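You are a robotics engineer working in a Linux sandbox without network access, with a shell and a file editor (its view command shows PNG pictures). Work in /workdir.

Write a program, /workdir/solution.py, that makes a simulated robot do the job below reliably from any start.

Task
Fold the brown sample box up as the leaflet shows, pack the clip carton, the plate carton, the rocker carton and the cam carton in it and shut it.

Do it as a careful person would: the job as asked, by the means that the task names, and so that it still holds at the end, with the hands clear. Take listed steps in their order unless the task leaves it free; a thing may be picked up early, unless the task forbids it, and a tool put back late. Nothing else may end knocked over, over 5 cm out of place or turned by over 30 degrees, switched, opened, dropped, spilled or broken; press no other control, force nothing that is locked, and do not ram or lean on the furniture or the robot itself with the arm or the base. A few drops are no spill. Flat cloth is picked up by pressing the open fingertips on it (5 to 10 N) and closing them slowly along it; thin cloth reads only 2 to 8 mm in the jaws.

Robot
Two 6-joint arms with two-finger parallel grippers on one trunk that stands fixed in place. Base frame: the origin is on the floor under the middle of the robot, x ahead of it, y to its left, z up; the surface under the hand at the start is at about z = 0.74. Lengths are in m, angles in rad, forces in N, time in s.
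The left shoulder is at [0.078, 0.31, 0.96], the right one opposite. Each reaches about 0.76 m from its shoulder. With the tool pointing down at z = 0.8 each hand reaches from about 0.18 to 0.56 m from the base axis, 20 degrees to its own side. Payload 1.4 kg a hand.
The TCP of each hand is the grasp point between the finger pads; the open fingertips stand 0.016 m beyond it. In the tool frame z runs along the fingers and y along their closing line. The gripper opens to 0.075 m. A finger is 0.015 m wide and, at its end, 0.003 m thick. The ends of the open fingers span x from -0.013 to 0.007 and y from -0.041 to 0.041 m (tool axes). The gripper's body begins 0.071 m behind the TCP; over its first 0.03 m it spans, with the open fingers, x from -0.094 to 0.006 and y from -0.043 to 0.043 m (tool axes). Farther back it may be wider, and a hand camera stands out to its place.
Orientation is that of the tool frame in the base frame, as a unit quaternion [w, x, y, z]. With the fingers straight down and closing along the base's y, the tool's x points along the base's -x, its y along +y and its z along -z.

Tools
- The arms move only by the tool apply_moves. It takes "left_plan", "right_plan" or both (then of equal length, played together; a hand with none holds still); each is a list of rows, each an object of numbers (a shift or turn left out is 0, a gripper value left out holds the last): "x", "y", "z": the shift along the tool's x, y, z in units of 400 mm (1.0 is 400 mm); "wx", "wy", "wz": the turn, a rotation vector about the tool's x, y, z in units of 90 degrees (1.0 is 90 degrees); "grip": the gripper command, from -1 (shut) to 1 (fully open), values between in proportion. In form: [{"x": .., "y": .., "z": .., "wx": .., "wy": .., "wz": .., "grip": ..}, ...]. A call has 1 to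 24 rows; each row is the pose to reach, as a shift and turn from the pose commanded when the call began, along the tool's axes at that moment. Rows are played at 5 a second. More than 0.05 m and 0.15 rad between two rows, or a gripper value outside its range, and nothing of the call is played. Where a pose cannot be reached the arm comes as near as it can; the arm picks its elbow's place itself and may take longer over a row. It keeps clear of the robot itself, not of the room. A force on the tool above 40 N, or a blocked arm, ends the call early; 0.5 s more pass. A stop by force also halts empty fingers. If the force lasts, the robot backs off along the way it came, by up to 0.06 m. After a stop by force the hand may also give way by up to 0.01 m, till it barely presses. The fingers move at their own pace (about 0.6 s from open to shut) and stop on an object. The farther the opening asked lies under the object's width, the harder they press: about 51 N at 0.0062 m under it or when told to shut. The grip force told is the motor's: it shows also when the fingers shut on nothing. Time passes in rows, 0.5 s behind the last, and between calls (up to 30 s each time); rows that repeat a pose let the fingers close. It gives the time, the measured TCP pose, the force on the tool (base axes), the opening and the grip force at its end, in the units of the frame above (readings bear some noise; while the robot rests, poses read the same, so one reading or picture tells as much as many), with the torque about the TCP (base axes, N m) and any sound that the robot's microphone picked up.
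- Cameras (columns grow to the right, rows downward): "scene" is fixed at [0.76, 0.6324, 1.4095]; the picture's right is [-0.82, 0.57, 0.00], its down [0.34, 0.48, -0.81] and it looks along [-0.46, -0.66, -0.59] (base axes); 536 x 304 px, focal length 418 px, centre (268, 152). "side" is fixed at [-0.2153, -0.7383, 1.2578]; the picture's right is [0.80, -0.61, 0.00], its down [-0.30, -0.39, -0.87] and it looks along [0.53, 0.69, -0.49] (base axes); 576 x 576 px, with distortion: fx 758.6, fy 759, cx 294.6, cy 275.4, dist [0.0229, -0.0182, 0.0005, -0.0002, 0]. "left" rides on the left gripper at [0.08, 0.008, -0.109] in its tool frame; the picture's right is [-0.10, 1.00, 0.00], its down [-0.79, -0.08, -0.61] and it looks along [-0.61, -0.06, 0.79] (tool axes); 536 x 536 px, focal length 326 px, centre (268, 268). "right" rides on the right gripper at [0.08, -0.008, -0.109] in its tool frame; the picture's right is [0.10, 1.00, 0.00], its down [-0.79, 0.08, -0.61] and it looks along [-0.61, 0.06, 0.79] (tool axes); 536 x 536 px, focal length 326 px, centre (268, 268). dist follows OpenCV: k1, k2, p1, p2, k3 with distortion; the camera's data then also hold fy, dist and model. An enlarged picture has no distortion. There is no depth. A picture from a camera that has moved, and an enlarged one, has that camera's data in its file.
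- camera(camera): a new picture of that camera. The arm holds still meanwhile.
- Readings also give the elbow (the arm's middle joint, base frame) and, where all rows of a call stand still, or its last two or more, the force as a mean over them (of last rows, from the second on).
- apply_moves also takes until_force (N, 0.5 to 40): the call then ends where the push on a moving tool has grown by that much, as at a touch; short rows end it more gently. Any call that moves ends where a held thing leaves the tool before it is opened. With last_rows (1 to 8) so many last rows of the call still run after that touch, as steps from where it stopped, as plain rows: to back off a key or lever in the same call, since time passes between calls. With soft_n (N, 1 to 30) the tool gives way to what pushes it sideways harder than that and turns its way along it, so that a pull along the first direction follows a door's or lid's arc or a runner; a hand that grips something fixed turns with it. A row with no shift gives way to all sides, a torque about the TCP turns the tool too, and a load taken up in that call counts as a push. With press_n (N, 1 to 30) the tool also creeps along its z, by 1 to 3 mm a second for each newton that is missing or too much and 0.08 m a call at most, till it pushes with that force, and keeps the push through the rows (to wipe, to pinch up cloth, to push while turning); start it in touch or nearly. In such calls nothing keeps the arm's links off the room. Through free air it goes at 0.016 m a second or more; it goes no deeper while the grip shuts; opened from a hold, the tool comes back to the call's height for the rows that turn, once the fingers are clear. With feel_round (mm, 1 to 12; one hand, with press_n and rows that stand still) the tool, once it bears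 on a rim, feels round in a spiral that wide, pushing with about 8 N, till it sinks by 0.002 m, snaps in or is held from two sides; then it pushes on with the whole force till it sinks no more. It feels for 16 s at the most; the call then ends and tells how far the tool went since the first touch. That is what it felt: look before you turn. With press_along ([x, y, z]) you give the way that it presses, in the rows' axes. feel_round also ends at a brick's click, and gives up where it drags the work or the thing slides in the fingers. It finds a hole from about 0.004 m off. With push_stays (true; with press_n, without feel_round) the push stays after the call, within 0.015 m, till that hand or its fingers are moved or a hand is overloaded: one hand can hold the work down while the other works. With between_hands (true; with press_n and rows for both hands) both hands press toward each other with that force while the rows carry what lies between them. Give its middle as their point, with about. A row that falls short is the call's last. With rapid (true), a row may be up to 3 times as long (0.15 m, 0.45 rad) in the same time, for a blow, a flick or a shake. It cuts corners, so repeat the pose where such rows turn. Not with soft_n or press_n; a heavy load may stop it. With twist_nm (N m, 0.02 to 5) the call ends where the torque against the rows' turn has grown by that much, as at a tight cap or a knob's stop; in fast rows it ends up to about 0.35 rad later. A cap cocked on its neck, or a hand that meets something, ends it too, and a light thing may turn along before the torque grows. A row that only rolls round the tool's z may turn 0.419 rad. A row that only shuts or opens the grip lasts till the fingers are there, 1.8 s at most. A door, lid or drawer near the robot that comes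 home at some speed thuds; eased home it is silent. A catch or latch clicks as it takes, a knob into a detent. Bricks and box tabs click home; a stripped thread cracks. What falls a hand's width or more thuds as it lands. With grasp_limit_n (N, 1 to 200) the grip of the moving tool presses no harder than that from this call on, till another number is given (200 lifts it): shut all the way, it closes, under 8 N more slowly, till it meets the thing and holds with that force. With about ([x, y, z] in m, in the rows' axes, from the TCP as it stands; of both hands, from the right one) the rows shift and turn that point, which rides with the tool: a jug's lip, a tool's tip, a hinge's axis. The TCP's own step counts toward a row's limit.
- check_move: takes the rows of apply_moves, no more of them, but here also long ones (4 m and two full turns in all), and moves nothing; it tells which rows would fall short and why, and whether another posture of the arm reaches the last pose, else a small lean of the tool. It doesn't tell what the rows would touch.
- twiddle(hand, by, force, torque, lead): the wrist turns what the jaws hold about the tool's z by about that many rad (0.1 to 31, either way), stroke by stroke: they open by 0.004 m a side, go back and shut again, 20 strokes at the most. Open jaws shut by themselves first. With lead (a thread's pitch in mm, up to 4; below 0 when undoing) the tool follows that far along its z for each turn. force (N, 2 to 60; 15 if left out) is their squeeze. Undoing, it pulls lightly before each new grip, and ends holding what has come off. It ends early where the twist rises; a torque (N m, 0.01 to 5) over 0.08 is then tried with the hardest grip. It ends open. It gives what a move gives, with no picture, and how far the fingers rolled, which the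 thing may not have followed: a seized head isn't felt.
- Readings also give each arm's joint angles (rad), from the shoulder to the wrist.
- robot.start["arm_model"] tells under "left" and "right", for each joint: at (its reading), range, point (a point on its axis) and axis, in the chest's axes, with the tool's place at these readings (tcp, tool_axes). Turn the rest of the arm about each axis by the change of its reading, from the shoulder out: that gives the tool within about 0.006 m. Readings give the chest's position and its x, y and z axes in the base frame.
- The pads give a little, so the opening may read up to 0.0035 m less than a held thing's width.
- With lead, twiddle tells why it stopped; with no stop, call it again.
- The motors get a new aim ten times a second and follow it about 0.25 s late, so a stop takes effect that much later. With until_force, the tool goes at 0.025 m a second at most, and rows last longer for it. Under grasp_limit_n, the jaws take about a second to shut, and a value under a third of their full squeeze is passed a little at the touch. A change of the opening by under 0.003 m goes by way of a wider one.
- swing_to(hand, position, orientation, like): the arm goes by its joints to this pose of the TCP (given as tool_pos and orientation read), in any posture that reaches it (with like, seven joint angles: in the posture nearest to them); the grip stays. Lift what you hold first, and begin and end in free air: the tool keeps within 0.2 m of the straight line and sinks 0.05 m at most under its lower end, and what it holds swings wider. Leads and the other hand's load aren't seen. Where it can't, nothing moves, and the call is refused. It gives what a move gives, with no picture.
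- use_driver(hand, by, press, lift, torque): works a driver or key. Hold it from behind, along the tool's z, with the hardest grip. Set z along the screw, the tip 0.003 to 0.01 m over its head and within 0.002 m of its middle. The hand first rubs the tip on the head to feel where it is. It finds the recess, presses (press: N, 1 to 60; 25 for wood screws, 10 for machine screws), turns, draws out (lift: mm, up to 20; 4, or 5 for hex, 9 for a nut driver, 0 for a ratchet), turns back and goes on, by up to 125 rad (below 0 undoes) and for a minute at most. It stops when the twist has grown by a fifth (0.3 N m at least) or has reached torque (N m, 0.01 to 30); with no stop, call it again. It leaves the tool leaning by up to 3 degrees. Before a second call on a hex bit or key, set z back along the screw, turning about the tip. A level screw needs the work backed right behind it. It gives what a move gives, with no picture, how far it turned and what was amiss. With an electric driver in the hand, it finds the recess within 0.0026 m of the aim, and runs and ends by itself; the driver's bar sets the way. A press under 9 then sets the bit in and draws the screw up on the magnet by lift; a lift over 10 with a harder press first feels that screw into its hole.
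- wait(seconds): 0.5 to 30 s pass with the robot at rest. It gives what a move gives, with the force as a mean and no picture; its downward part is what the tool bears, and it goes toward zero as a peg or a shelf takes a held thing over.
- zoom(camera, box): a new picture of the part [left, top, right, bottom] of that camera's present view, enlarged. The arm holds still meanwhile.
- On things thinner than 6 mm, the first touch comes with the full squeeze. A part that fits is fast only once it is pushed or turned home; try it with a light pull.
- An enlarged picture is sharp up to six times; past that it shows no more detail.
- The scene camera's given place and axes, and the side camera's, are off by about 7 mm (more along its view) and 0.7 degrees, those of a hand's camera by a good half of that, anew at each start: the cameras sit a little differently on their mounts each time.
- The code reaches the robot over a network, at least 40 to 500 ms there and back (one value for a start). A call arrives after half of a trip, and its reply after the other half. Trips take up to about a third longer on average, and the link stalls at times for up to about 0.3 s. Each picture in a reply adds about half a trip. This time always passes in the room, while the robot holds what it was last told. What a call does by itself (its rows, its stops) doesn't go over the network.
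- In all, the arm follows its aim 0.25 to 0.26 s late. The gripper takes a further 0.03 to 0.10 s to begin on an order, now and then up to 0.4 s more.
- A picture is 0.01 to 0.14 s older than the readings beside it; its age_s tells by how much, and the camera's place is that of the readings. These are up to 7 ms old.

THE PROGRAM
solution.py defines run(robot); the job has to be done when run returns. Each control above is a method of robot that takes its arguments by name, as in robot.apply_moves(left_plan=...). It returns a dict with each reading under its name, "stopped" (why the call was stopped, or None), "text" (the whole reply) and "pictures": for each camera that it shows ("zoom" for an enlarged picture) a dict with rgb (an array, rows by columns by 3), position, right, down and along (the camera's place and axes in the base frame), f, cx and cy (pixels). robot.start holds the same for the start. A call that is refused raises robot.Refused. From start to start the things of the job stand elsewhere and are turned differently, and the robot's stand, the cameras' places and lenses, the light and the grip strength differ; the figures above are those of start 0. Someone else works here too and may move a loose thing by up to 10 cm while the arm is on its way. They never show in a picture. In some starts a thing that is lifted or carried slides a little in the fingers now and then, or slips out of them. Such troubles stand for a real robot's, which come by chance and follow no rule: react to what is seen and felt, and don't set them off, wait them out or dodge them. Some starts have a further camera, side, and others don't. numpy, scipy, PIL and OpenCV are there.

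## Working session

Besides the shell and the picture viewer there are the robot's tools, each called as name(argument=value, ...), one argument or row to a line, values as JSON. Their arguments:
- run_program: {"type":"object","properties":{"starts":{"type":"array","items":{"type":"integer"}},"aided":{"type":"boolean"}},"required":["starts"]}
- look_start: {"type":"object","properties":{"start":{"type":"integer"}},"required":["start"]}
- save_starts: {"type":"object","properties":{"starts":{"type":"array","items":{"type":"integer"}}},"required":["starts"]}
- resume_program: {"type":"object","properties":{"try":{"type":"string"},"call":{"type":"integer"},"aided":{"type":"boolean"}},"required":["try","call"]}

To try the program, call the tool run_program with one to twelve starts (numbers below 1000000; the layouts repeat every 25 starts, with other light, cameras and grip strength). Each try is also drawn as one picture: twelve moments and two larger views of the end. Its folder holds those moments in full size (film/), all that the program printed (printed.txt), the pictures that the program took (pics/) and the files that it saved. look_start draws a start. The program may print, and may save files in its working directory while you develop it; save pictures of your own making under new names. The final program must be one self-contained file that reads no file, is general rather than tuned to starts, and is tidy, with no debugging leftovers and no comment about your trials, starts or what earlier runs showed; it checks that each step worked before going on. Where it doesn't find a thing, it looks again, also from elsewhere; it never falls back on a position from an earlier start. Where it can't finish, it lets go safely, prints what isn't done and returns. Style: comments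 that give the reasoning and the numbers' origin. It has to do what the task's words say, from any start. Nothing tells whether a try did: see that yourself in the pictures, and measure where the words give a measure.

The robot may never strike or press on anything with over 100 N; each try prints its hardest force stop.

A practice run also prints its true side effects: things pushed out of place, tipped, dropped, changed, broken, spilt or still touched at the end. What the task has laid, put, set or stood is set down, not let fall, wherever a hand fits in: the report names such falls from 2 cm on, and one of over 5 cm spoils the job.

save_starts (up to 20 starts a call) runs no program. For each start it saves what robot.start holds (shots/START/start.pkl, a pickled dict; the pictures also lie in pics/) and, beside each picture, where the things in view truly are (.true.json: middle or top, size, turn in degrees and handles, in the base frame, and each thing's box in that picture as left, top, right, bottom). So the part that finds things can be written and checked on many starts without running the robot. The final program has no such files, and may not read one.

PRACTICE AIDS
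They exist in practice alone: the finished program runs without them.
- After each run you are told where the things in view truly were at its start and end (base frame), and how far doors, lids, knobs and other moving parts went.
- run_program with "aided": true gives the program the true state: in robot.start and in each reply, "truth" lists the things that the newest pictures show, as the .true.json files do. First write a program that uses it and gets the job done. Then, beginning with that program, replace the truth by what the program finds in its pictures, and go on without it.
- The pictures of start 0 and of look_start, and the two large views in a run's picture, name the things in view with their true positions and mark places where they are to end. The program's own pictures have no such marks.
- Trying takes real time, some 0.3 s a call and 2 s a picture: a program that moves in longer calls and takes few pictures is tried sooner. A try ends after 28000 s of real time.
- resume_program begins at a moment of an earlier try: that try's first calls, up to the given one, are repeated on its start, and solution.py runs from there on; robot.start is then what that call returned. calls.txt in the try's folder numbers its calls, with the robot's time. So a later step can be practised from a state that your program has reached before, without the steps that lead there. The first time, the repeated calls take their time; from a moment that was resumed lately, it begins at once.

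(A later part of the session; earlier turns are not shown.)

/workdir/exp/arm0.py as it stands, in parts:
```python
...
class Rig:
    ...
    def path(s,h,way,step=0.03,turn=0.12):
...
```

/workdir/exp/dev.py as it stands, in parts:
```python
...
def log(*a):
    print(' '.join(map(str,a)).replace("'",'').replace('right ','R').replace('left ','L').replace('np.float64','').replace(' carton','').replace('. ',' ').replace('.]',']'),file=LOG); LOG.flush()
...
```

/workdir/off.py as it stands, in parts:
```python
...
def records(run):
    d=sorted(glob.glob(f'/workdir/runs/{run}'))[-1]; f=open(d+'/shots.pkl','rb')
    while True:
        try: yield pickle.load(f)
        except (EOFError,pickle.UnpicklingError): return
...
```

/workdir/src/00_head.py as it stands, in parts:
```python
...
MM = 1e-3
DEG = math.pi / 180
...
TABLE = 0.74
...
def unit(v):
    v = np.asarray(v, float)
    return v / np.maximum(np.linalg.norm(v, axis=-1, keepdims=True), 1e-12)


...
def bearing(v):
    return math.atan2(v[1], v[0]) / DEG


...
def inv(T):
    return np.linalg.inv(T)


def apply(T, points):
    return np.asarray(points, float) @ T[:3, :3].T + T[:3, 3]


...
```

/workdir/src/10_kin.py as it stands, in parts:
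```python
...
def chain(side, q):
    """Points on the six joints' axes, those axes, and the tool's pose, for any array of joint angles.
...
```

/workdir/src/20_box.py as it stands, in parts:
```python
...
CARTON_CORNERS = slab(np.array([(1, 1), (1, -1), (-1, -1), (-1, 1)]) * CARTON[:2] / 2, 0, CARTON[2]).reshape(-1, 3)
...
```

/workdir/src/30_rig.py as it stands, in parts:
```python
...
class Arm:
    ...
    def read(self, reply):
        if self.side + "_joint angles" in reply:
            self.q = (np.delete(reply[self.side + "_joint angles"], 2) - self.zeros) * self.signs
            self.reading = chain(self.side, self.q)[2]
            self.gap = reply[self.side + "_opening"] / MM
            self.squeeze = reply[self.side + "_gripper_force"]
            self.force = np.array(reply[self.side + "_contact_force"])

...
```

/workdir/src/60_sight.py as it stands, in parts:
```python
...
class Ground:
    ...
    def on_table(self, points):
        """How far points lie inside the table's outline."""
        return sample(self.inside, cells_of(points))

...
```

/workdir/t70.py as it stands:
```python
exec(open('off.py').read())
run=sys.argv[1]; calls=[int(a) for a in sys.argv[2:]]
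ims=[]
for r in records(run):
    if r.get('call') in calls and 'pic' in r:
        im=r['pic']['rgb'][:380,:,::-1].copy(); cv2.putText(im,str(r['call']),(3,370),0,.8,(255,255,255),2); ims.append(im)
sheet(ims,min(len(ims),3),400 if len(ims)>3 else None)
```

```bash
cd /workdir && sed -n 112,131p src/20_box.py | cut -c1-190; sed -n '/^def slip_of/,/^def [a-z_]*(/p' src/6*.py | head -40; grep -n "^def \|^class " src/60_sight.py src/62_track.py; cat src/65_scene.py | cut -c1-190
```

```text
CARTON = np.array([54.0, 42.0, 20.0])
SLOTS = ((-32, -33), (32, -33), (32, 25), (-32, 25))  # they leave room for the fingers, the wings and the flap
SLOT_PLAY = (0.009, 0.011)  # how far off its slot a carton may lie while others are still to come
PACKING_SPACE = {"left side": 67, "right side": 67, "front wall": 58}  # beyond it, a wing or the flap would land on a carton
CARTON_CORNERS = slab(np.array([(1, 1), (1, -1), (-1, -1), (-1, 1)]) * CARTON[:2] / 2, 0, CARTON[2]).reshape(-1, 3)
# A carton that has been dropped may stand on its side or on its end.
STANDING = [pose(rot(X * 90 * DEG), np.array([0, 10, 21]) * MM), pose(rot(Y * 90 * DEG), np.array([-10, 0, 27]) * MM)]


def lies_inside(carton):
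    """Whether a pose in the box frame is on the base."""
    return abs(carton[:2, 3]).max() < HALF_BASE * MM


def carton_distance(centres, radii, carton):
    return block_distance(apply(inv(carton), centres), CARTON_CORNERS.min(0), CARTON_CORNERS.max(0)) - radii


def slip_of(view, name, held):
    """How far a carton has slid along the jaws from its pose in the tool frame. Up to 4 mm are the picture's own error."""
    evidence, tool = np.float32((2.0 * view.hulls[name] - 1) * view.free), view.arm.pose
    corners, along = apply(tool @ held, CARTON_CORNERS), unit(np.cross(Z, tool[:3, 1]))
    slip = climb(lambda slip: view.covered(evidence, [corners + slip * along]), [0], [0.004], 3)[0]
    return slip * (abs(slip) > 0.004) * along


def spots_of(views, name):
src/60_sight.py:9:def ramp(values, low, high):
src/60_sight.py:13:def sample(image, pixels):
src/60_sight.py:17:def fill(mask, pixels, value=1):
src/60_sight.py:23:def sum_over(mask, image):
src/60_sight.py:27:class View:
src/60_sight.py:130:def rim_points(box, folds):
src/60_sight.py:134:def misfit(views, matches, points):
src/60_sight.py:140:def adjust(residuals, start, expected, spread, scale):
src/60_sight.py:159:def calibrate(arms, views, matches, box, scale):
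src/60_sight.py:183:def from_above(views, image_of, height=0.0):
src/60_sight.py:191:def cells_of(points):
src/60_sight.py:196:def footprint(solids):
src/60_sight.py:203:def distance_to(mask):
src/60_sight.py:207:def patches_of(mask, cells):
src/60_sight.py:213:def find_box(views, folds, yaws):
src/60_sight.py:225:class Unknown:
src/60_sight.py:235:class Ground:
src/60_sight.py:303:def climb(score, start, steps, rounds):
src/60_sight.py:313:def hulls_of(mask):
src/60_sight.py:321:def fit_carton(views, name, near, panels, posture):
src/60_sight.py:347:def slip_of(view, name, held):
src/60_sight.py:355:def spots_of(views, name):
src/60_sight.py:361:def find_carton(views, name, panels, near=None):
src/62_track.py:5:def make_panel_map():
src/62_track.py:16:def panel_at(points):
src/62_track.py:21:def cut_points(name):
src/62_track.py:32:class Shape:
src/62_track.py:87:def numbers_of(box, folds):
src/62_track.py:91:def refine(views, numbers, spread, reaches):
src/62_track.py:110:def likeness(views, numbers, with_cuts=True):
src/62_track.py:115:def scanned(views, numbers, *names, step=4):
src/62_track.py:125:def fit_shape(views, guesses, unsure):
# ---------------------------------------------------------------- looking

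def lookouts(arm):
    """Some thousand postures from which a hand's camera looks down at the table."""
    low, high = (-1.3, -0.6, 0.6, math.pi - 1.1, -0.8, -1.9), (1.3, 1.3, 2.7, math.pi + 0.5, 0.8, 1.9)
    q = np.random.default_rng(0).uniform(low, high, (30000, 6))
    q[:, 3] -= q[:, 1] + q[:, 2]  # what was drawn is the hand's whole pitch
    x, _, z = chain(arm.side, q)[2][:, :3, 3].T
    return q[(joint_room(q) > 0.1) & (x > 0.2) & (z > TABLE + 0.1) & (z < TABLE + 0.42)]


class Scene:
    """What is known of the things on the table."""

    def __init__(self):
        self.ground, self.box, self.folds, self.cartons = Unknown, on_table(0.4, 0, 0), dict(FLAT), {}

    @property
    def packed(self):
        """The cartons that lie in the box, with their poses in its frame."""
        local = {name: inv(self.box) @ carton for name, carton in self.cartons.items()}
        return {name: T for name, T in local.items() if is_locked(self.folds) and lies_inside(T)}

    @property
    def slots(self):
        """A place in the box for each carton, so that those which are packed lie nearest to theirs."""
        packed, slots = self.packed, [pose(p=np.array((*slot, CARD)) * MM) for slot in SLOTS]
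        return min((dict(zip(CARTON_COLOURS, order)) for order in itertools.permutations(slots)),
                   key=lambda places: sum(apart(places[name], carton)[0] for name, carton in packed.items()))

    @property
    def missing(self):
        return [name for name in CARTON_COLOURS if name not in self.cartons]

    @property
    def panels(self):
        return folded(self.box, self.folds)

    @property
    def shape(self):
        return Shape(numbers_of(self.box, self.folds))

    def move_box(self, box):
        self.cartons.update({name: box @ T for name, T in self.packed.items()})
        self.box = box


class Eyes:
    """Takes the hands' cameras to where they see best, and keeps the scene up to date."""

    def __init__(self, mover):
        self.mover, self.arms, self.scene = mover, mover.arms, mover.scene
        self.lookouts = {side: lookouts(arm) for side, arm in self.arms.items()}
        self.alarmed = False

    def picture(self, side):
        self.mover.rig.call("wait", seconds=0.5)  # a swing ends before the arm is at rest, and pictures are up to 0.14 s old
        picture = self.mover.rig.call("camera", camera=side)["pictures"][side]
        return View(self.arms[side], self.arms[OTHER[side]], picture)

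    def in_sight(self, side, points):
        """For each lookout: which points it has in the clear part of its picture, and where its camera is."""
        arm = self.arms[side]
        cameras = arm.camera_pose(self.lookouts[side])
        pixels, depths = arm.project(cameras, points)
        aside, row = abs(pixels[..., 0] - arm.centre[0]), pixels[..., 1]
        steep = unit(cameras[:, None, :3, 3] - points)[..., 2] > 0.5
        return (depths > 0.1) & (aside < 255) & (row > 12) & (row < FINGERTIP_ROW + aside / 4) & steep, cameras[:, :3, 3]

    def look_from(self, side, merits, target=None):
        """A view from the best lookout that the arm can get to."""
        postures = self.lookouts[side][np.argsort(-merits)[:1500]]
        postures = postures[self.mover.planner.free_room(side, postures, FULL_GAP, alone=True) > 0.025]
        for q in postures[:20]:
            try:
                needed = balls(side, np.linspace(self.arms[side].q, q, 5)[1:], FULL_GAP)
                if target is not None:
                    needed = np.vstack([needed, needed[-1:] + 0.7 * (target - needed[-1, 0])])
                self.mover.make_room(OTHER[side], needed)
                self.mover.swing(side, q)
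                return self.picture(side)
            except Setback:
                self.mover.let_go()
        raise Setback(f"the {side} camera can't get a view")

    def survey(self):
        """Views that together cover all within reach."""
        spots = np.array([(x, y, TABLE) for x in np.arange(0.2, 0.9, 0.05) for y in np.arange(-0.7, 0.75, 0.05)])
        spots = spots[np.hypot(spots[:, 0], np.maximum(abs(spots[:, 1]) - 0.25, 0)) < 0.87]
        views, wanted = [], np.ones(len(spots))
        for side in SIDES * 3:
            self.mover.rig.set_grip(side, 4)
            sight = self.in_sight(side, spots)[0]
            views.append(self.look_from(side, sight @ wanted))
            wanted *= 1 - 0.8 * sample(views[-1].free, views[-1].pixels(spots))
        return views

    def align(self, views, matches):
        """Take the newest views into the calibration, first roughly and then ever more finely."""
        scene, new = self.scene, views[len(matches):]
        for reach in (24, 12, 5, 3):
            shifts = [view.offset(scene.panels, 80) if reach == 24 else 0 for view in new]
            found = [view.match(scene.box, FLAT, reach, shift) for view, shift in zip(new, shifts)]
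            scene.box = calibrate(self.arms, views, matches + found, scene.box, reach / 6)
        matches += found

    def calibrating_views(self):
        """Find the blank, and learn the arms' errors from many views of it."""
        scene, views, matches = self.scene, self.survey(), []
        scene.box, share = find_box(views, FLAT, range(-180, 180, 6))
        if share < 0.3:
            raise Setback("the blank is not in sight")
        self.align(views, matches)
        scene.ground = Ground(views, scene.box, scene.panels)
        rim = np.vstack(scene.panels)[::3]
        for side in SIDES:
            sight, places = self.in_sight(side, rim[rim[:, 0] > 0.17])
            good = np.minimum(sight.mean(1), 0.6) * 20 - 10 * np.maximum(places[:, 2] - TABLE - 0.3, 0)
            for _ in range(10):
                # The less a posture is like the earlier ones, the more it tells.
                novelty = cdist(self.lookouts[side], [view.q for view in views if view.arm.side == side], "seuclidean",
                                V=self.lookouts[side].var(0)).min(1)
                views.append(self.look_from(side, good + novelty))
                self.align(views, matches)
        scene.box = calibrate(self.arms, views, [view.match(scene.box, FLAT, 3) for view in views], scene.box, 0.5)
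        if sum(scene.shape.doubt(view) > 0.2 for view in views) > 1:
            raise Setback("the views of the blank disagree; it may have been moved")
        return views

    def get_bearings(self):
        scene = self.scene
        for arm in self.arms.values():
            arm.set_errors(USUAL_ERRORS)
        views = self.calibrating_views()
        scene.cartons = {name: carton for name in CARTON_COLOURS if (carton := find_carton(views, name, scene.panels)) is not None}
        for name in scene.missing:
            self.search_for(name)
        own_things = scene.panels + [apply(carton, 1.4 * CARTON_CORNERS) for carton in scene.cartons.values()]
        scene.ground = Ground(views, scene.box, own_things)

    def views_of(self, points, most, steepness=2):
        """Ever more views of some points, each from another direction; steepness is the worth of one from straight above."""
        middle, views = points.mean(0), []
        sights = {side: self.in_sight(side, points) for side in SIDES}
        while len(views) < most:
            merits = {}
            for side, (sight, places) in sights.items():
                directions, earlier = unit(places - middle), [-Z] + [unit(view.camera[:3, 3] - middle) for view in views]
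                novelty = np.minimum(cdist(directions, earlier).min(1), 0.7)
                effort = 8 * np.linalg.norm(places - middle, axis=1) + 0.2 * abs(self.lookouts[side] - self.arms[side].q).max(1)
                merits[side] = 10 * sight.mean(1) + 4 * novelty + steepness * directions[:, 2] - effort
            side = max(SIDES, key=lambda side: merits[side].max())
            views.append(self.look_from(side, merits[side], middle))
            yield views

    def look_at_box(self, guesses, unsure):
        """Look from ever more sides until the box's place and the angles of the unsure panels are known."""
        scene = self.scene
        corners = dict(zip(PANELS, scene.shape.placed(SLABS)))
        points = np.vstack([own[::4] for own in corners.values()] + [corners[name] for name in unsure[:1] * 4])
        guesses = [numbers_of(scene.box, scene.folds), *guesses]
        enough = np.r_[0.0012, 0.0012, 0.5, [2.5 if name in unsure[:1] else np.inf for name in PANELS]]
        for views in itertools.islice(self.views_of(points[points[:, 0] > BEAM[1, 0]], 5), 1, None):
            numbers, spread = fit_shape(views, guesses, unsure)
            shape = Shape(numbers)
            doubt = np.mean([shape.doubt(view) for view in views])
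            if doubt < 0.08 and (spread < enough).all():
                break
            if doubt > 0.08:
                guesses += [numbers, numbers_of(find_box(views, shape.folds, numbers[2] + np.arange(-60, 61, 6))[0], shape.folds)]
                unsure = list(dict.fromkeys(unsure + loose(shape.folds)))
        if doubt > 0.25 or spread[:2].max() > 0.004:
            scene.move_box(find_box(self.survey(), scene.folds, range(-180, 180, 6))[0])
            raise Setback("the box doesn't look as it should")
        scene.move_box(shape.box)
        scene.folds = shape.folds
        self.note_cartons(views)

    def note_cartons(self, views):
        """Bring up to date the loose cartons that these views show, and forget those whose places are bare."""
        cartons = self.scene.cartons
        for name in cartons.keys() - self.scene.packed.keys():
            found, spot = find_carton(views, name, self.scene.panels, cartons[name]), apply(cartons[name], CARTON_CORNERS * (0.6, 0.6, 1))
            if found is not None:
                cartons[name] = found
            elif any(view.sees(spot).all() and sample(np.float32(view.table), view.pixels(spot)).mean() > 0.6 for view in views):
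                self.look_at_carton(name)

    def look_inside(self):
        """Bring the packed cartons up to date, if the lid leaves them in sight."""
        if self.scene.folds["back wall"] + self.scene.folds["lid"] < 110:
            for name in self.scene.packed:
                self.look_at_carton(name)

    def look_at_carton(self, name, *other_places):
        """Look for a carton where it should be, then at the other places, then everywhere."""
        scene = self.scene
        for near in (scene.cartons[name], *other_places):
            for views in self.views_of(apply(near, CARTON_CORNERS * (3, 4, 1)), 3, 20 if name in scene.packed else 2):
                if (found := find_carton(views[-1:], name, scene.panels, near)) is not None:
                    scene.cartons[name] = found
                    if name in scene.packed:
                        # Measured from the box in the same view, its place is free of the arm's error.
                        scene.cartons[name] = scene.box @ inv(self.shape_in(views[-1]).box) @ found
                    return
        del scene.cartons[name]
        self.search_for(name)

    def search_for(self, name):
        """Look over the whole table, and closer at whatever has a carton's colour."""
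        for spot in spots_of(self.survey(), name)[:4]:
            near = on_table(*spot, 0)
            for views in self.views_of(apply(near, CARTON_CORNERS * (3, 4, 1)), 2):
                if (found := find_carton(views, name, self.scene.panels, near)) is not None:
                    self.scene.cartons[name] = found
                    return

    def shape_in(self, view):
        """The box, folded about as is known, at the place where one view shows it."""
        folds = self.scene.folds
        give = [4 if name in loose(folds) else 0.01 for name in PANELS]
        return Shape(refine([view], numbers_of(self.scene.box, folds), np.r_[0.008, 0.008, 2, give], (14, 6, 3))[0])

    def box_from(self, view):
        """Where the box lies for a hand that is just above its work. It has to be about where it was seen before."""
        shape = self.shape_in(view)
        alarmed = apart(shape.box, self.scene.box)[0] > 0.011 or shape.doubt(view) > 0.15
        # A second alarm right after the box was looked at again is this one view's fault.
        self.alarmed = alarmed and not self.alarmed
        if self.alarmed:
            raise Setback("the box has been moved")
        return self.scene.box if alarmed else shape.box

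    def confirm(self, side, name):
        """Look at a carton from just above, and tell whether it lies near enough to where it was for the plan to hold."""
        scene = self.scene
        carton, found = scene.cartons[name], find_carton([self.picture(side)], name, scene.panels, scene.cartons[name])
        if found is None:
            raise Setback(f"the {name} is gone")
        scene.cartons[name] = min(found, found @ pose(rot(Z * math.pi)), key=lambda T: apart(carton, T)[1])
        self.alarmed = np.greater(apart(carton, scene.cartons[name]), np.multiply((0.012, 12 * DEG), 1 + self.alarmed)).any()
        return not self.alarmed
```

```bash
cd /workdir && sed -n 300,375p src/60_sight.py | cut -c1-190; cat off.py | cut -c1-220; cat > t92.py <<'EOF'
from off import *
import glob,os,re
for d in sorted(glob.glob('runs/095_*')+glob.glob('runs/081_*')):
    run=os.path.basename(d); L=open(d+'/log.txt').read(); R=[r for r in records(run) if r['kind']=='shot']
    for m in re.finditer(r'#(\d+) Carry (\w+) (\w)\d+ cam (-?\d+) lean (\d+)>(-?\d+).*?to (\S+)\n((?:  .*\n)+)',L):
        call,name,side,cam,lean,ldir,to,body=m.groups(); call=int(call); n=name+' carton'
        if 'open:' not in body: continue
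        S=[r for r in R if r['call']>call][:8]; 
        def loc(r):
            T=r['truth']; b=T['']; B=on_table(*b['centre'][:2],b['yaw']-180); return apply(inv(B),np.array(T[n]['centre']))/MM
        ov=[r for r in S if r['truth'][n]['t']==r['t'] and loc(r)[2]>50]
        if not ov: continue
        ov=ov[0]; fin=[r for r in S if r['call']>ov['call'] and r['truth'][n]['t']==r['t']]
        if not fin: continue
        tgt=apply(inv(ov['box']),np.r_[[float(x)*MM for x in to.split(',')[:2]],TABLE])/MM
        h=ov['cam']; T=inv(ov['box'])@chain(h,ov['read'][h][0])[2]; a=unit(np.cross(Z,T[:3,1])); a*=np.sign(a@T[:3,0]); c=np.cross(Z,a)
        ln=math.asin(-T[:3,2]@a)/DEG
        e=lambda p:np.array([int(x) for x in re.search(p+r': err (\S+)',body).group(1).split(',')])
        o,f=loc(ov)-tgt,loc(fin[0])-tgt
        print(run[-3:],name[:4],side,f'dir {bearing(a):4.0f} lean {ln:3.0f} | down {e("grip")[2]:2d} z {loc(ov)[2]:3.0f} | over {o@a:3.0f} near {e("near")@a:3.0f} low {e("lower")@a:3.0f} {e("lower")[2]:2d} open {e("open")@a:3.0f} fin {f@a:3.0f} unexpl {f@a-e("lower")@a+e("near")@a:3.0f} | cross {f@c:3.0f}')
EOF
python3 t92.py | sort -k7 -n | cut -c1-130
```

```text
}


def climb(score, start, steps, rounds):
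    """The numbers near a start that score best, by ever finer steps along each."""
    best, value = np.array(start, float), score(start)
    for fineness in 0.5 ** np.arange(rounds).repeat(2):
        for step in np.vstack([np.diag(steps), -np.diag(steps)]) * fineness:
            while (better := score(best + step)) > value:
                best, value = best + step, better
    return best, value


def hulls_of(mask):
    """The convex hulls of a mask's patches, with those that nearly touch taken as one."""
    labels, hulls = ndimage.label(ndimage.maximum_filter(mask, 5))[0] * mask, np.zeros(mask.shape, np.uint8)
    for i in np.flatnonzero(np.bincount(labels.ravel())[1:] > 20) + 1:
        fill(hulls, np.argwhere(labels == i)[:, ::-1])
    return hulls


def fit_carton(views, name, near, panels, posture):
    """How well a carton of this colour matches the views near a point (1 at best), and its pose. The panels may hide a part."""
    def corners(place, swollen=1):
        return [apply(on_table(*place), apply(posture, CARTON_CORNERS) * swollen)]

    def score(place):
        return sum(view.covered(image, corners(place)) for view, image in zip(views, evidence))

    views = [view for view in views if view.sees(corners((*near, 0))[0]).mean() > 0.7]
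    views = sorted(views, key=lambda view: np.linalg.norm(view.camera[:3, 3] - (*near, TABLE)))[:4]
    if not views:
        return 0.0, None
    hulls, clear = [view.hulls[name] for view in views], [view.past(panels, (*near, TABLE + 0.01)) for view in views]
    # The label's coloured border is too thin to show from afar, so white beside a hull counts nearly as much.
    # In front of the box, so does all that is bluer than card.
    pale = [view.label | (view.warm < 0.5) & view.silhouette(panels) for view in views]
    evidence = [np.float32(np.where(hull, 1, np.where(likely > sum(view.hulls.values()), 0.8, -1))) * mask
                for view, hull, likely, mask in zip(views, hulls, pale, clear)]
    place, _ = max((climb(score, (*near, yaw), (0.008, 0.008, 12), 5) for yaw in range(0, 180, 45)), key=lambda fit: fit[1])
    area = sum(max(view.covered(mask, corners(place)), view.covered(view.free, corners(place)) * 0.7)
               for view, mask in zip(views, clear)) + 1
    own, around = (sum(view.covered(hull, corners(place, swollen)) for view, hull in zip(views, hulls))
                   for swollen in (1, (1.6, 1.8, 1)))
    return min(score(place) - 2 * (around - own), 1.5 * own) / area, on_table(*place) @ posture


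def slip_of(view, name, held):
    """How far a carton has slid along the jaws from its pose in the tool frame. Up to 4 mm are the picture's own error."""
    evidence, tool = np.float32((2.0 * view.hulls[name] - 1) * view.free), view.arm.pose
    corners, along = apply(tool @ held, CARTON_CORNERS), unit(np.cross(Z, tool[:3, 1]))
    slip = climb(lambda slip: view.covered(evidence, [corners + slip * along]), [0], [0.004], 3)[0]
    return slip * (abs(slip) > 0.004) * along


def spots_of(views, name):
    """Places on the table that show a carton's colour, the nearest to the robot first."""
    likely = ndimage.gaussian_filter(from_above(views, lambda view: view.coloured(name), CARTON[2] / 2 * MM)[0], 3)
    return sorted(CELLS[(likely > 0.1) & (likely == ndimage.maximum_filter(likely, 15))], key=np.linalg.norm)


def find_carton(views, name, panels, near=None):
    """The pose of a carton, wherever these views show it or else near an earlier pose; None if they don't."""
    spots = spots_of(views, name)
    if near is not None:
        spots = [near[:2, 3]] + [spot for spot in spots if np.linalg.norm(spot - near[:2, 3]) < 0.13]
    fits = [fit_carton(views, name, spot, panels, np.eye(4)) for spot in spots]
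    score, carton = max(fits + [(0.52, None)], key=lambda fit: fit[0])
    fits = [fit_carton(views, name, spot, panels, posture) for spot in spots for posture in STANDING if near is not None and score < 0.7]
    return max(fits + [(0.85, carton)], key=lambda fit: fit[0])[1]


"""offline harness: rebuild views of a run"""
import os
os.environ['OMP_NUM_THREADS']='1'; os.environ['OPENBLAS_NUM_THREADS']='1'
import sys,glob,pickle,time
for f in sorted(glob.glob('/workdir/src/*.py')): exec(compile(open(f).read(),f,'exec'))
np.set_printoptions(precision=3,suppress=True,linewidth=200)
def load(run):
    d=sorted(glob.glob(f'/workdir/runs/{run}*'))[-1]; D=pickle.load(open(d+'/shots.pkl','rb'))
    class R: start=D['start']
    job=Job(R); job.arms=job.mover.arms; views=[]
    for s in D['shots']:
        if s['cam'] not in SIDES or s['zoom']: continue
        for h,a in job.arms.items(): a.reading,a.gap=s['read'][h]; a.q=joints_for(h,a.reading)
        v=View(job.arms[s['cam']],job.arms[OTHER[s['cam']]],s['pic']); v.rgb=s['pic']['rgb']; v.truth=s['truth']; v.t=s['t']; v.shot=s; views.append(v)
    return job,views,D
def draw(v,solids,pts=None,text=''):
    im=(v.rgb[...,::-1]*(0.5+0.5*v.free[...,None])).astype(np.uint8)[:400].copy()
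    for c in solids: cv2.polylines(im,[(v.pixels(c[len(c)//2:])*16).astype(np.int32)],True,(0,255,255),1,cv2.LINE_AA,4)
    if pts is not None:
        for p in pts: cv2.circle(im,tuple(p.round().astype(int).tolist()),1,(0,0,255),-1)
    cv2.putText(im,text,(3,392),0,.7,(255,255,255),2); return im
def sheet(ims,n,w=None):
    if w: ims=[cv2.resize(i,(w,i.shape[0]*w//i.shape[1]),interpolation=cv2.INTER_AREA) for i in ims]
    ims=ims+[ims[0]*0]*(-len(ims)%n); cv2.imwrite('/workdir/v/m.png',np.vstack([np.hstack(ims[i:i+n]) for i in range(0,len(ims),n)]))
def loadcal(run):
    job,views,D=load(run); E,job.scene.box=pickle.load(open(f'/workdir/v/err_{run}.pkl','rb'))
    for h,a in job.arms.items(): a.set_errors(E[h])
    for v in views: v.camera=v.arm.camera_pose(v.q)
    return job,views,D
SURVEYS='054_start4 054_start5 054_start6 054_start9 054_start12 054_start16 054_start18 054_start21 053_start22'.split()
def topmap(views,ground=None,k=2):
    ch=[from_above(views,lambda v:v.rgb[...,c]) for c in (2,1,0)]
    im=np.dstack([m for m,s in ch]).astype(np.uint8)
    im=cv2.resize(im,None,fx=k,fy=k)
    if ground is not None:
        for m,c in ((ground.inside>0,(0,255,0)),(ground.to_clutter==0,(0,0,255))):
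            cs,_=cv2.findContours(cv2.resize(m.astype(np.uint8),None,fx=k,fy=k,interpolation=0),cv2.RETR_LIST,cv2.CHAIN_APPROX_NONE); cv2.drawContours(im,cs,-1,c,1)
        for f,L in ground.leaflets: poly(im,apply(f,[(0,-L/2,0),(0,L/2,0),(.03,0,0)]),(255,0,255),k)
    return im
def poly(im,p,c,k=2): cv2.polylines(im,[(((cells_of(np.array(p))+.5)*k-.5)*16).astype(np.int32)],True,c,1,cv2.LINE_AA,4)
def upright(im,text='',k=2):
    im=im[50*k:220*k,60*k:300*k][::-1,::-1].copy(); cv2.putText(im,text,(3,18),0,.6,(0,255,255),2); return im
def records(run):
    d=sorted(glob.glob(f'/workdir/runs/{run}'))[-1]; f=open(d+'/shots.pkl','rb')
    while True:
        try: yield pickle.load(f)
        except (EOFError,pickle.UnpicklingError): return
def views_of(run,upto=10**9,first=0):
    for r in records(run):
        if r['kind']=='start': arms={h:Arm(h,r['start']) for h in SIDES}
        if r['kind']=='cal': [arms[h].set_errors(r['errors'][h]) for h in SIDES]; cal=r; break
    V=[]
    for r in records(run):
        if r['kind']=='cal' and upto is None: break
        if r['kind']=='shot' and r['call']>=first:
            if upto and r['call']>upto: break
            for h,a in arms.items(): a.q,a.gap=r['read'][h]; a.reading=chain(h,a.q)[2]
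            v=View(arms[r['cam']],arms[OTHER[r['cam']]],r['pic']); v.rgb=r['pic']['rgb']; v.r=r; V.append(v)
    return arms,V,cal
def ground_of(run):
    arms,V,cal=views_of(run,None)
    return Ground(V,cal['box'],folded(cal['box'],FLAT)+[apply(c,1.4*CARTON_CORNERS) for c in cal['cartons'].values()])
469 rock r dir   90 lean -16 | down  1 z  89 | over  -2 near  -2 low  -3  1 open  -1 fin  -0 unexpl   1 | cross  -4
466 plat r dir   -2 lean -15 | down  3 z  81 | over  -4 near  -1 low  -3  3 open  -1 fin  -1 unexpl   1 | cross  -4
465 cam r dir  178 lean -13 | down  8 z  81 | over  -2 near   0 low  -1  7 open   0 fin  -1 unexpl  -0 | cross  -0
472 plat r dir  -89 lean  -9 | down  0 z  81 | over  -5 near  -3 low  -4  2 open  -1 fin  -1 unexpl  -0 | cross   3
468 rock l dir -176 lean  -5 | down  0 z  76 | over   6 near   0 low   1  3 open   1 fin  -1 unexpl  -2 | cross   0
443 rock l dir -176 lean  -4 | down  2 z  87 | over  -0 near   1 low  -1  2 open   0 fin  -3 unexpl  -1 | cross   1
449 rock l dir -178 lean  -3 | down  1 z  90 | over  -2 near  -1 low  -0 -1 open   1 fin   1 unexpl  -0 | cross   1
449 cam r dir  180 lean  -2 | down  1 z  85 | over  -1 near  -1 low  -1  2 open   0 fin   1 unexpl   1 | cross   2
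437 cam l dir  178 lean   0 | down  1 z  88 | over   0 near  -0 low   0  1 open   0 fin   0 unexpl   0 | cross   1
437 clip l dir  178 lean  -0 | down  2 z  83 | over   1 near  -0 low  -0 11 open  -1 fin  -1 unexpl  -1 | cross   1
437 plat l dir  178 lean   0 | down  2 z  86 | over   0 near   1 low   1  2 open   1 fin  -2 unexpl  -2 | cross  -0
439 cam l dir  176 lean  -0 | down  1 z  83 | over  -1 near   0 low   0 -1 open   0 fin  -1 unexpl  -1 | cross  -1
448 plat l dir    1 lean   0 | down  0 z  87 | over  -2 near  -1 low  -2  1 open  -1 fin  -2 unexpl  -1 | cross   3
462 clip l dir  178 lean   0 | down  0 z  86 | over   5 near   1 low   1  3 open  -0 fin   2 unexpl   2 | cross  -2
463 cam l dir    1 lean  -0 | down  2 z  86 | over  -1 near  -2 low  -3  3 open  -2 fin  -1 unexpl  -0 | cross   4
463 plat l dir    1 lean   0 | down  0 z  86 | over  -4 near  -2 low  -3  0 open  -1 fin  -0 unexpl   1 | cross   4
464 clip l dir  176 lean   0 | down  2 z  83 | over   1 near  -1 low  -1  0 open   0 fin   3 unexpl   3 | cross   1
473 cam l dir    1 lean  -0 | down  1 z  86 | over  -2 near  -1 low  -1  2 open  -1 fin  -1 unexpl  -1 | cross   1
440 rock r dir  178 lean   1 | down  5 z  82 | over  -3 near  -1 low  -0  2 open  -0 fin  -3 unexpl  -4 | cross   3
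448 rock l dir    1 lean   1 | down  2 z  89 | over  -0 near  -1 low  -2  0 open  -1 fin  -1 unexpl  -0 | cross   3
462 cam l dir  178 lean   1 | down  0 z  86 | over   2 near  -1 low   2  3 open   1 fin   0 unexpl  -3 | cross  -2
464 cam l dir  176 lean   1 | down  2 z  83 | over  -0 near   1 low   2  0 open   2 fin   3 unexpl   2 | cross  -3
469 plat l dir -180 lean   1 | down  0 z  85 | over   1 near   1 low   0  1 open   0 fin  -3 unexpl  -2 | cross  -2
473 plat r dir  178 lean   2 | down  2 z  83 | over   0 near  -1 low  -1  1 open   0 fin   0 unexpl   0 | cross  -1
448 cam r dir  177 lean   3 | down  5 z  83 | over   0 near  -1 low  -1  2 open  -1 fin  -1 unexpl  -1 | cross   0
469 cam l dir -179 lean   3 | down  1 z  89 | over  -4 near  -4 low  -1 -1 open  -1 fin   3 unexpl  -0 | cross  -1
469 cam r dir -179 lean   3 | down  0 z  89 | over -186 near  -0 low   1  1 open   1 fin -180 unexpl -181 | cross -63
471 rock l dir -178 lean   3 | down  0 z  87 | over   2 near   0 low   2 -2 open   1 fin  -1 unexpl  -3 | cross  -1
473 rock r dir  178 lean   3 | down  1 z  91 | over   1 near  -1 low   0 -1 open   0 fin   3 unexpl   2 | cross  -0
444 cam l dir  180 lean   4 | down  2 z  85 | over   0 near  -1 low  -1  2 open  -0 fin   0 unexpl   0 | cross   2
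447 plat r dir -179 lean   4 | down  1 z  85 | over   4 near  -0 low   1 -1 open   1 fin   3 unexpl   2 | cross   0
465 plat l dir  179 lean  10 | down  2 z  80 | over   4 near  -0 low   2  3 open   2 fin   1 unexpl  -1 | cross   1
440 cam l dir  179 lean  11 | down  1 z  87 | over   4 near   2 low   3  1 open   1 fin  -1 unexpl  -2 | cross  -3
449 plat l dir -178 lean  12 | down  2 z  87 | over   1 near  -1 low   1  2 open   1 fin   4 unexpl   2 | cross  -2
441 rock l dir -180 lean  14 | down  1 z  86 | over  -1 near  -1 low   3  0 open   1 fin   4 unexpl  -0 | cross  -1
442 clip r dir  179 lean  14 | down  1 z  86 | over  -0 near  -1 low   3 -2 open   1 fin   6 unexpl   2 | cross   0
466 clip l dir  180 lean  14 | down  2 z  82 | over   3 near  -0 low   3  2 open   0 fin   2 unexpl  -1 | cross  -1
466 rock l dir -180 lean  14 | down  1 z  80 | over   1 near   0 low   1  4 open  -1 fin   3 unexpl   2 | cross  -1
437 rock l dir  178 lean  15 | down  5 z  80 | over   5 near   1 low   3  5 open   1 fin  -4 unexpl  -6 | cross   2
439 rock l dir  177 lean  15 | down  1 z  84 | over   0 near   0 low   3  0 open   1 fin   3 unexpl  -1 | cross  -1
441 clip l dir -180 lean  15 | down  1 z  88 | over  -4 near   0 low   2  3 open   1 fin   2 unexpl  -0 | cross  -2
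443 cam r dir  -89 lean  15 | down  2 z  87 | over  -1 near   0 low   1  3 open   0 fin   3 unexpl   2 | cross   1
445 cam l dir  179 lean  15 | down  0 z  89 | over  -2 near   0 low   3  0 open   1 fin   2 unexpl  -1 | cross   1
447 clip l dir -179 lean  15 | down  2 z  85 | over   4 near   0 low   4  1 open   1 fin   7 unexpl   3 | cross  -1
462 plat l dir  178 lean  15 | down  2 z  87 | over   6 near   2 low   2  2 open   1 fin   1 unexpl   1 | cross  -2
462 rock l dir  179 lean  15 | down  1 z  87 | over   4 near  -0 low   3 -2 open   2 fin   5 unexpl   2 | cross  -4
470 plat l dir  179 lean  15 | down  0 z  92 | over  -0 near  -1 low  -0  0 open  -1 fin   4 unexpl   3 | cross   0
442 rock l dir  179 lean  16 | down  1 z  83 | over  -4 near  -0 low   3  2 open   1 fin   1 unexpl  -2 | cross  -1
442 plat l dir  179 lean  17 | down  1 z  88 | over  -2 near   1 low   3  2 open  -0 fin   0 unexpl  -2 | cross  -2
467 plat l dir  179 lean  17 | down  2 z  86 | over  -2 near  -0 low   3  3 open  -0 fin  -0 unexpl  -3 | cross   0
473 rock r dir  179 lean  17 | down  3 z  83 | over   7 near  -1 low   2  2 open   1 fin   8 unexpl   5 | cross   2
448 plat r dir  178 lean  18 | down  1 z  91 | over   3 near  -1 low   4 -2 open   2 fin   8 unexpl   3 | cross   2
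448 plat r dir  178 lean  18 | down  3 z  83 | over   8 near  -2 low   3 -1 open   1 fin   7 unexpl   2 | cross   4
471 cam l dir -178 lean  18 | down  2 z  83 | over   4 near   1 low   3  1 open   0 fin   2 unexpl   0 | cross  -2
444 plat l dir  179 lean  19 | down  1 z  86 | over   0 near  -1 low   3  1 open   1 fin   5 unexpl   1 | cross   1
440 plat l dir  179 lean  25 | down  1 z  81 | over   1 near   1 low   4  1 open   1 fin   3 unexpl  -0 | cross  -0
443 clip l dir -178 lean  26 | down  3 z  81 | over  -1 near   2 low   3  3 open   2 fin  -5 unexpl  -6 | cross  -0
468 clip l dir -177 lean  26 | down  0 z  82 | over  -1 near   1 low   4  2 open   1 fin  -3 unexpl  -6 | cross  -2
449 clip l dir -179 lean  27 | down  2 z  90 | over   4 near   1 low   4  0 open   1 fin   5 unexpl   2 | cross  -4
441 plat l dir -180 lean  29 | down  0 z  85 | over   1 near   1 low   5 -1 open   2 fin   5 unexpl   1 | cross  -1
442 cam l dir   90 lean  29 | down  2 z  89 | over  -2 near   0 low   3  3 open   1 fin  -1 unexpl  -4 | cross   4
466 cam l dir  180 lean  29 | down  3 z  84 | over   4 near   1 low   5  0 open   0 fin   5 unexpl   1 | cross  -2
467 cam l dir  179 lean  29 | down  1 z  83 | over -90 near   1 low   2  3 open   0 fin -88 unexpl -89 | cross 166
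467 cam r dir  179 lean  29 | down  2 z  83 | over   3 near  -0 low   3  0 open   0 fin   5 unexpl   2 | cross  -1
470 cam r dir  -89 lean  29 | down  0 z  90 | over  -4 near  -0 low   6 -2 open   2 fin   1 unexpl  -5 | cross  -2
470 rock l dir  179 lean  29 | down  0 z  84 | over   6 near   2 low   4 -2 open   1 fin   7 unexpl   5 | cross   1
439 plat l dir   87 lean  30 | down  3 z  84 | over   2 near   1 low   4  0 open   1 fin  -5 unexpl  -7 | cross   4
443 plat l dir   93 lean  30 | down  2 z  83 | over  -0 near  -0 low   4  2 open   0 fin   1 unexpl  -4 | cross  -2
445 plat l dir  179 lean  30 | down  1 z  81 | over   6 near   0 low   4  0 open   1 fin   1 unexpl  -3 | cross   2
445 plat r dir  179 lean  30 | down  2 z  81 | over 188 near   2 low   1  0 open   2 fin 183 unexpl 184 | cross -160
445 rock l dir  179 lean  30 | down  2 z  89 | over   3 near   1 low   3  1 open   2 fin   4 unexpl   2 | cross   1
447 cam l dir -179 lean  30 | down  2 z  84 | over   0 near  -0 low   5  0 open   1 fin   8 unexpl   3 | cross  -0
464 plat l dir   87 lean  30 | down  5 z  87 | over   2 near   1 low   3  4 open   2 fin  -5 unexpl  -7 | cross   2
465 clip r dir  178 lean  30 | down -1 z  85 | over  -1 near   1 low   2  4 open   0 fin  -7 unexpl  -8 | cross   1
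472 cam l dir -179 lean  30 | down  1 z  84 | over  -0 near   0 low   4 -1 open   1 fin   6 unexpl   2 | cross  -0
472 clip l dir -179 lean  30 | down  3 z  80 | over   2 near  -1 low   3  2 open   1 fin   7 unexpl   3 | cross  -2
440 clip r dir  178 lean  31 | down  2 z  81 | over   2 near   1 low   3  7 open  -1 fin  -9 unexpl -11 | cross  -0
463 clip l dir   91 lean  31 | down  3 z  83 | over   1 near   1 low   2  5 open  -3 fin  -5 unexpl  -6 | cross  -2
463 rock l dir   91 lean  31 | down  3 z  83 | over   1 near  -1 low   3  3 open   0 fin   5 unexpl   1 | cross   2
468 cam r dir  -89 lean  31 | down  0 z  88 | over  -2 near   1 low   4  1 open   0 fin   2 unexpl  -1 | cross   3
469 clip l dir -180 lean  31 | down  2 z  80 | over  -3 near  -1 low   1  3 open   0 fin  -1 unexpl  -3 | cross  -3
472 rock r dir -180 lean  31 | down  0 z  84 | over  -0 near  -0 low   1  3 open   0 fin  -1 unexpl  -2 | cross   4
467 rock l dir  179 lean  32 | down  3 z  84 | over  -3 near  -0 low   3  3 open  -0 fin  -5 unexpl  -8 | cross   0
444 clip l dir  180 lean  33 | down  1 z  75 | over  -0 near   1 low   1  6 open  -2 fin  -9 unexpl  -9 | cross   0
444 rock l dir  180 lean  33 | down  2 z  81 | over   2 near  -0 low   3  3 open  -0 fin   6 unexpl   3 | cross   0
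471 clip l dir -177 lean  34 | down  0 z  90 | over   4 near   0 low   5 -1 open   1 fin   8 unexpl   3 | cross  -3
471 plat l dir -177 lean  34 | down  1 z  89 | over   3 near   1 low   4  0 open   1 fin   5 unexpl   2 | cross  -4
447 rock r dir  -91 lean  35 | down  1 z  85 | over  -5 near  -1 low   3  2 open   0 fin   1 unexpl  -3 | cross   0
440 rock l dir  179 lean  40 | down  3 z  80 | over   1 near   3 low   2  3 open  -1 fin -10 unexpl  -9 | cross   1
465 rock l dir  180 lean  41 | down  3 z  89 | over   1 near   3 low   2  4 open   1 fin -12 unexpl -11 | cross   1
442 clip r dir  180 lean  43 | down  1 z  78 | over  -2 near   1 low   0  6 open  -0 fin -15 unexpl -14 | cross  -2
467 clip r dir  179 lean  43 | down  2 z  88 | over   3 near   1 low   3  0 open   1 fin   4 unexpl   2 | cross  -5
441 cam l dir -179 lean  44 | down  4 z  78 | over   5 near   3 low   2  4 open   0 fin  -5 unexpl  -4 | cross   2
470 clip l dir  179 lean  44 | down  2 z  80 | over   0 near   2 low   3  4 open   1 fin  -8 unexpl  -9 | cross  -5
445 clip l dir  179 lean  45 | down  2 z  83 | over  -2 near   1 low   3  0 open  -1 fin   1 unexpl  -1 | cross  -2
468 plat r dir -179 lean  45 | down  3 z  80 | over  -1 near   3 low   3  3 open   2 fin  -7 unexpl  -7 | cross   1
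447 plat l dir   91 lean  46 | down  0 z  82 | over   1 near  -0 low   2  1 open   1 fin -10 unexpl -12 | cross  -4
464 rock r dir -180 lean  46 | down  4 z  81 | over  -2 near   1 low   0  4 open  -1 fin -13 unexpl -12 | cross   2
448 cam r dir  180 lean  48 | down  2 z  82 | over   2 near   1 low   1  1 open  -1 fin  -8 unexpl  -8 | cross   1
448 clip l dir   90 lean  48 | down  0 z  84 | over   3 near   0 low   5 -2 open   1 fin   5 unexpl  -0 | cross  -6
473 clip l dir   90 lean  49 | down  2 z  86 | over   3 near   0 low   4  0 open   1 fin   4 unexpl   0 | cross  -8
```

```bash
cd /workdir && cat > t93.py <<'EOF'
from off import *
for r in records('095_start470'):
    if r['kind']=='step' and r['call']>960:
        T=inv(r['box'])@r['cartons']['clip carton']; print(r['call'],r['type'],r['name'],(apply(T,CARTON_CORNERS).mean(0)/MM).round(),T[:3,0].round(1),T[:3,2].round(1))
EOF
python3 t93.py; python3 t70.py 095_start470 998 1001 1004 1143 1180 1198; cat t68.py | head -20
```

```text
973 Carry rocker carton [-24. -28.  10.] [-1. -0.  0.] [0. 0. 1.]
1063 Carry rocker carton [ -4. -21.  21.] [0.1 1.  0. ] [ 1.  -0.1  0. ]
1091 Carry plate carton [ -4. -21.  21.] [0.1 1.  0. ] [ 1.  -0.1  0. ]
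1118 Carry cam carton [ -4. -21.  21.] [0.1 1.  0. ] [ 1.  -0.1  0. ]
1162 Nudge rocker carton [ -7. -31.  27.] [-0. -0. -1.] [-1. -0.  0.]
1193 Carry clip carton [ -7. -28.  27.] [ 0. -0. -1.] [ 1.  -0.1  0. ]
1198 Shift box [-12. -38.  21.] [-0.  1.  0.] [1. 0. 0.]
1234 Shut lid [-12. -33.  27.] [ 0. -0. -1.] [ 1. -0.  0.]
1302 Shut lid [-10. -27.  27.] [ 0. -0. -1.] [ 1. -0.  0.]
1368 Shut lid [-13. -24.  27.] [ 0. -0. -1.] [ 1. -0.  0.]
"""t68.py RUN:CALL ... : replay the choice of the next move"""
from t40 import *
def job_at(run,call):
    P=at_call(run,call); j=Job.__new__(Job); j.scene,j.planner,j.layout=P.scene,P,Layout(P)
    j.place,j.slack,j.tidied=None,dict(FLAT),[]
    return j
def pl(T): x,y,a=place_of(T); return f'{x/MM:.0f},{y/MM:.0f},{a:.0f}'
if __name__=='__main__':
  for a in sys.argv[1:]:
    run,call=a.split(':'); j=job_at(run,int(call)); j.slack=dict.fromkeys(FLAT,1.5); t=time.time()
    steps=agenda(j.scene.folds,j.slack); print(a,pl(j.scene.box),{k:pl(v) for k,v in j.scene.cartons.items()},[(type(s).__name__,s.name) for s in steps[:3]],round(j.scene.folds['lid flap'],1))
    print(' here',[round(j.planner.plan(s,j.scene.box).room/MM) for s in steps[:3]])
    place=j.layout.place_for(steps); print(' place',pl(place),[round(j.planner.plan(s,place).room/MM) for s in steps[:3]])
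    for s,p in j.layout.slides_toward(place): print('  ',type(s).__name__,pl(j.scene.box@s.moves[-1]),p.side,round(p.room/MM),p.way.style)
    print(' ',round(time.time()-t),'s')
```

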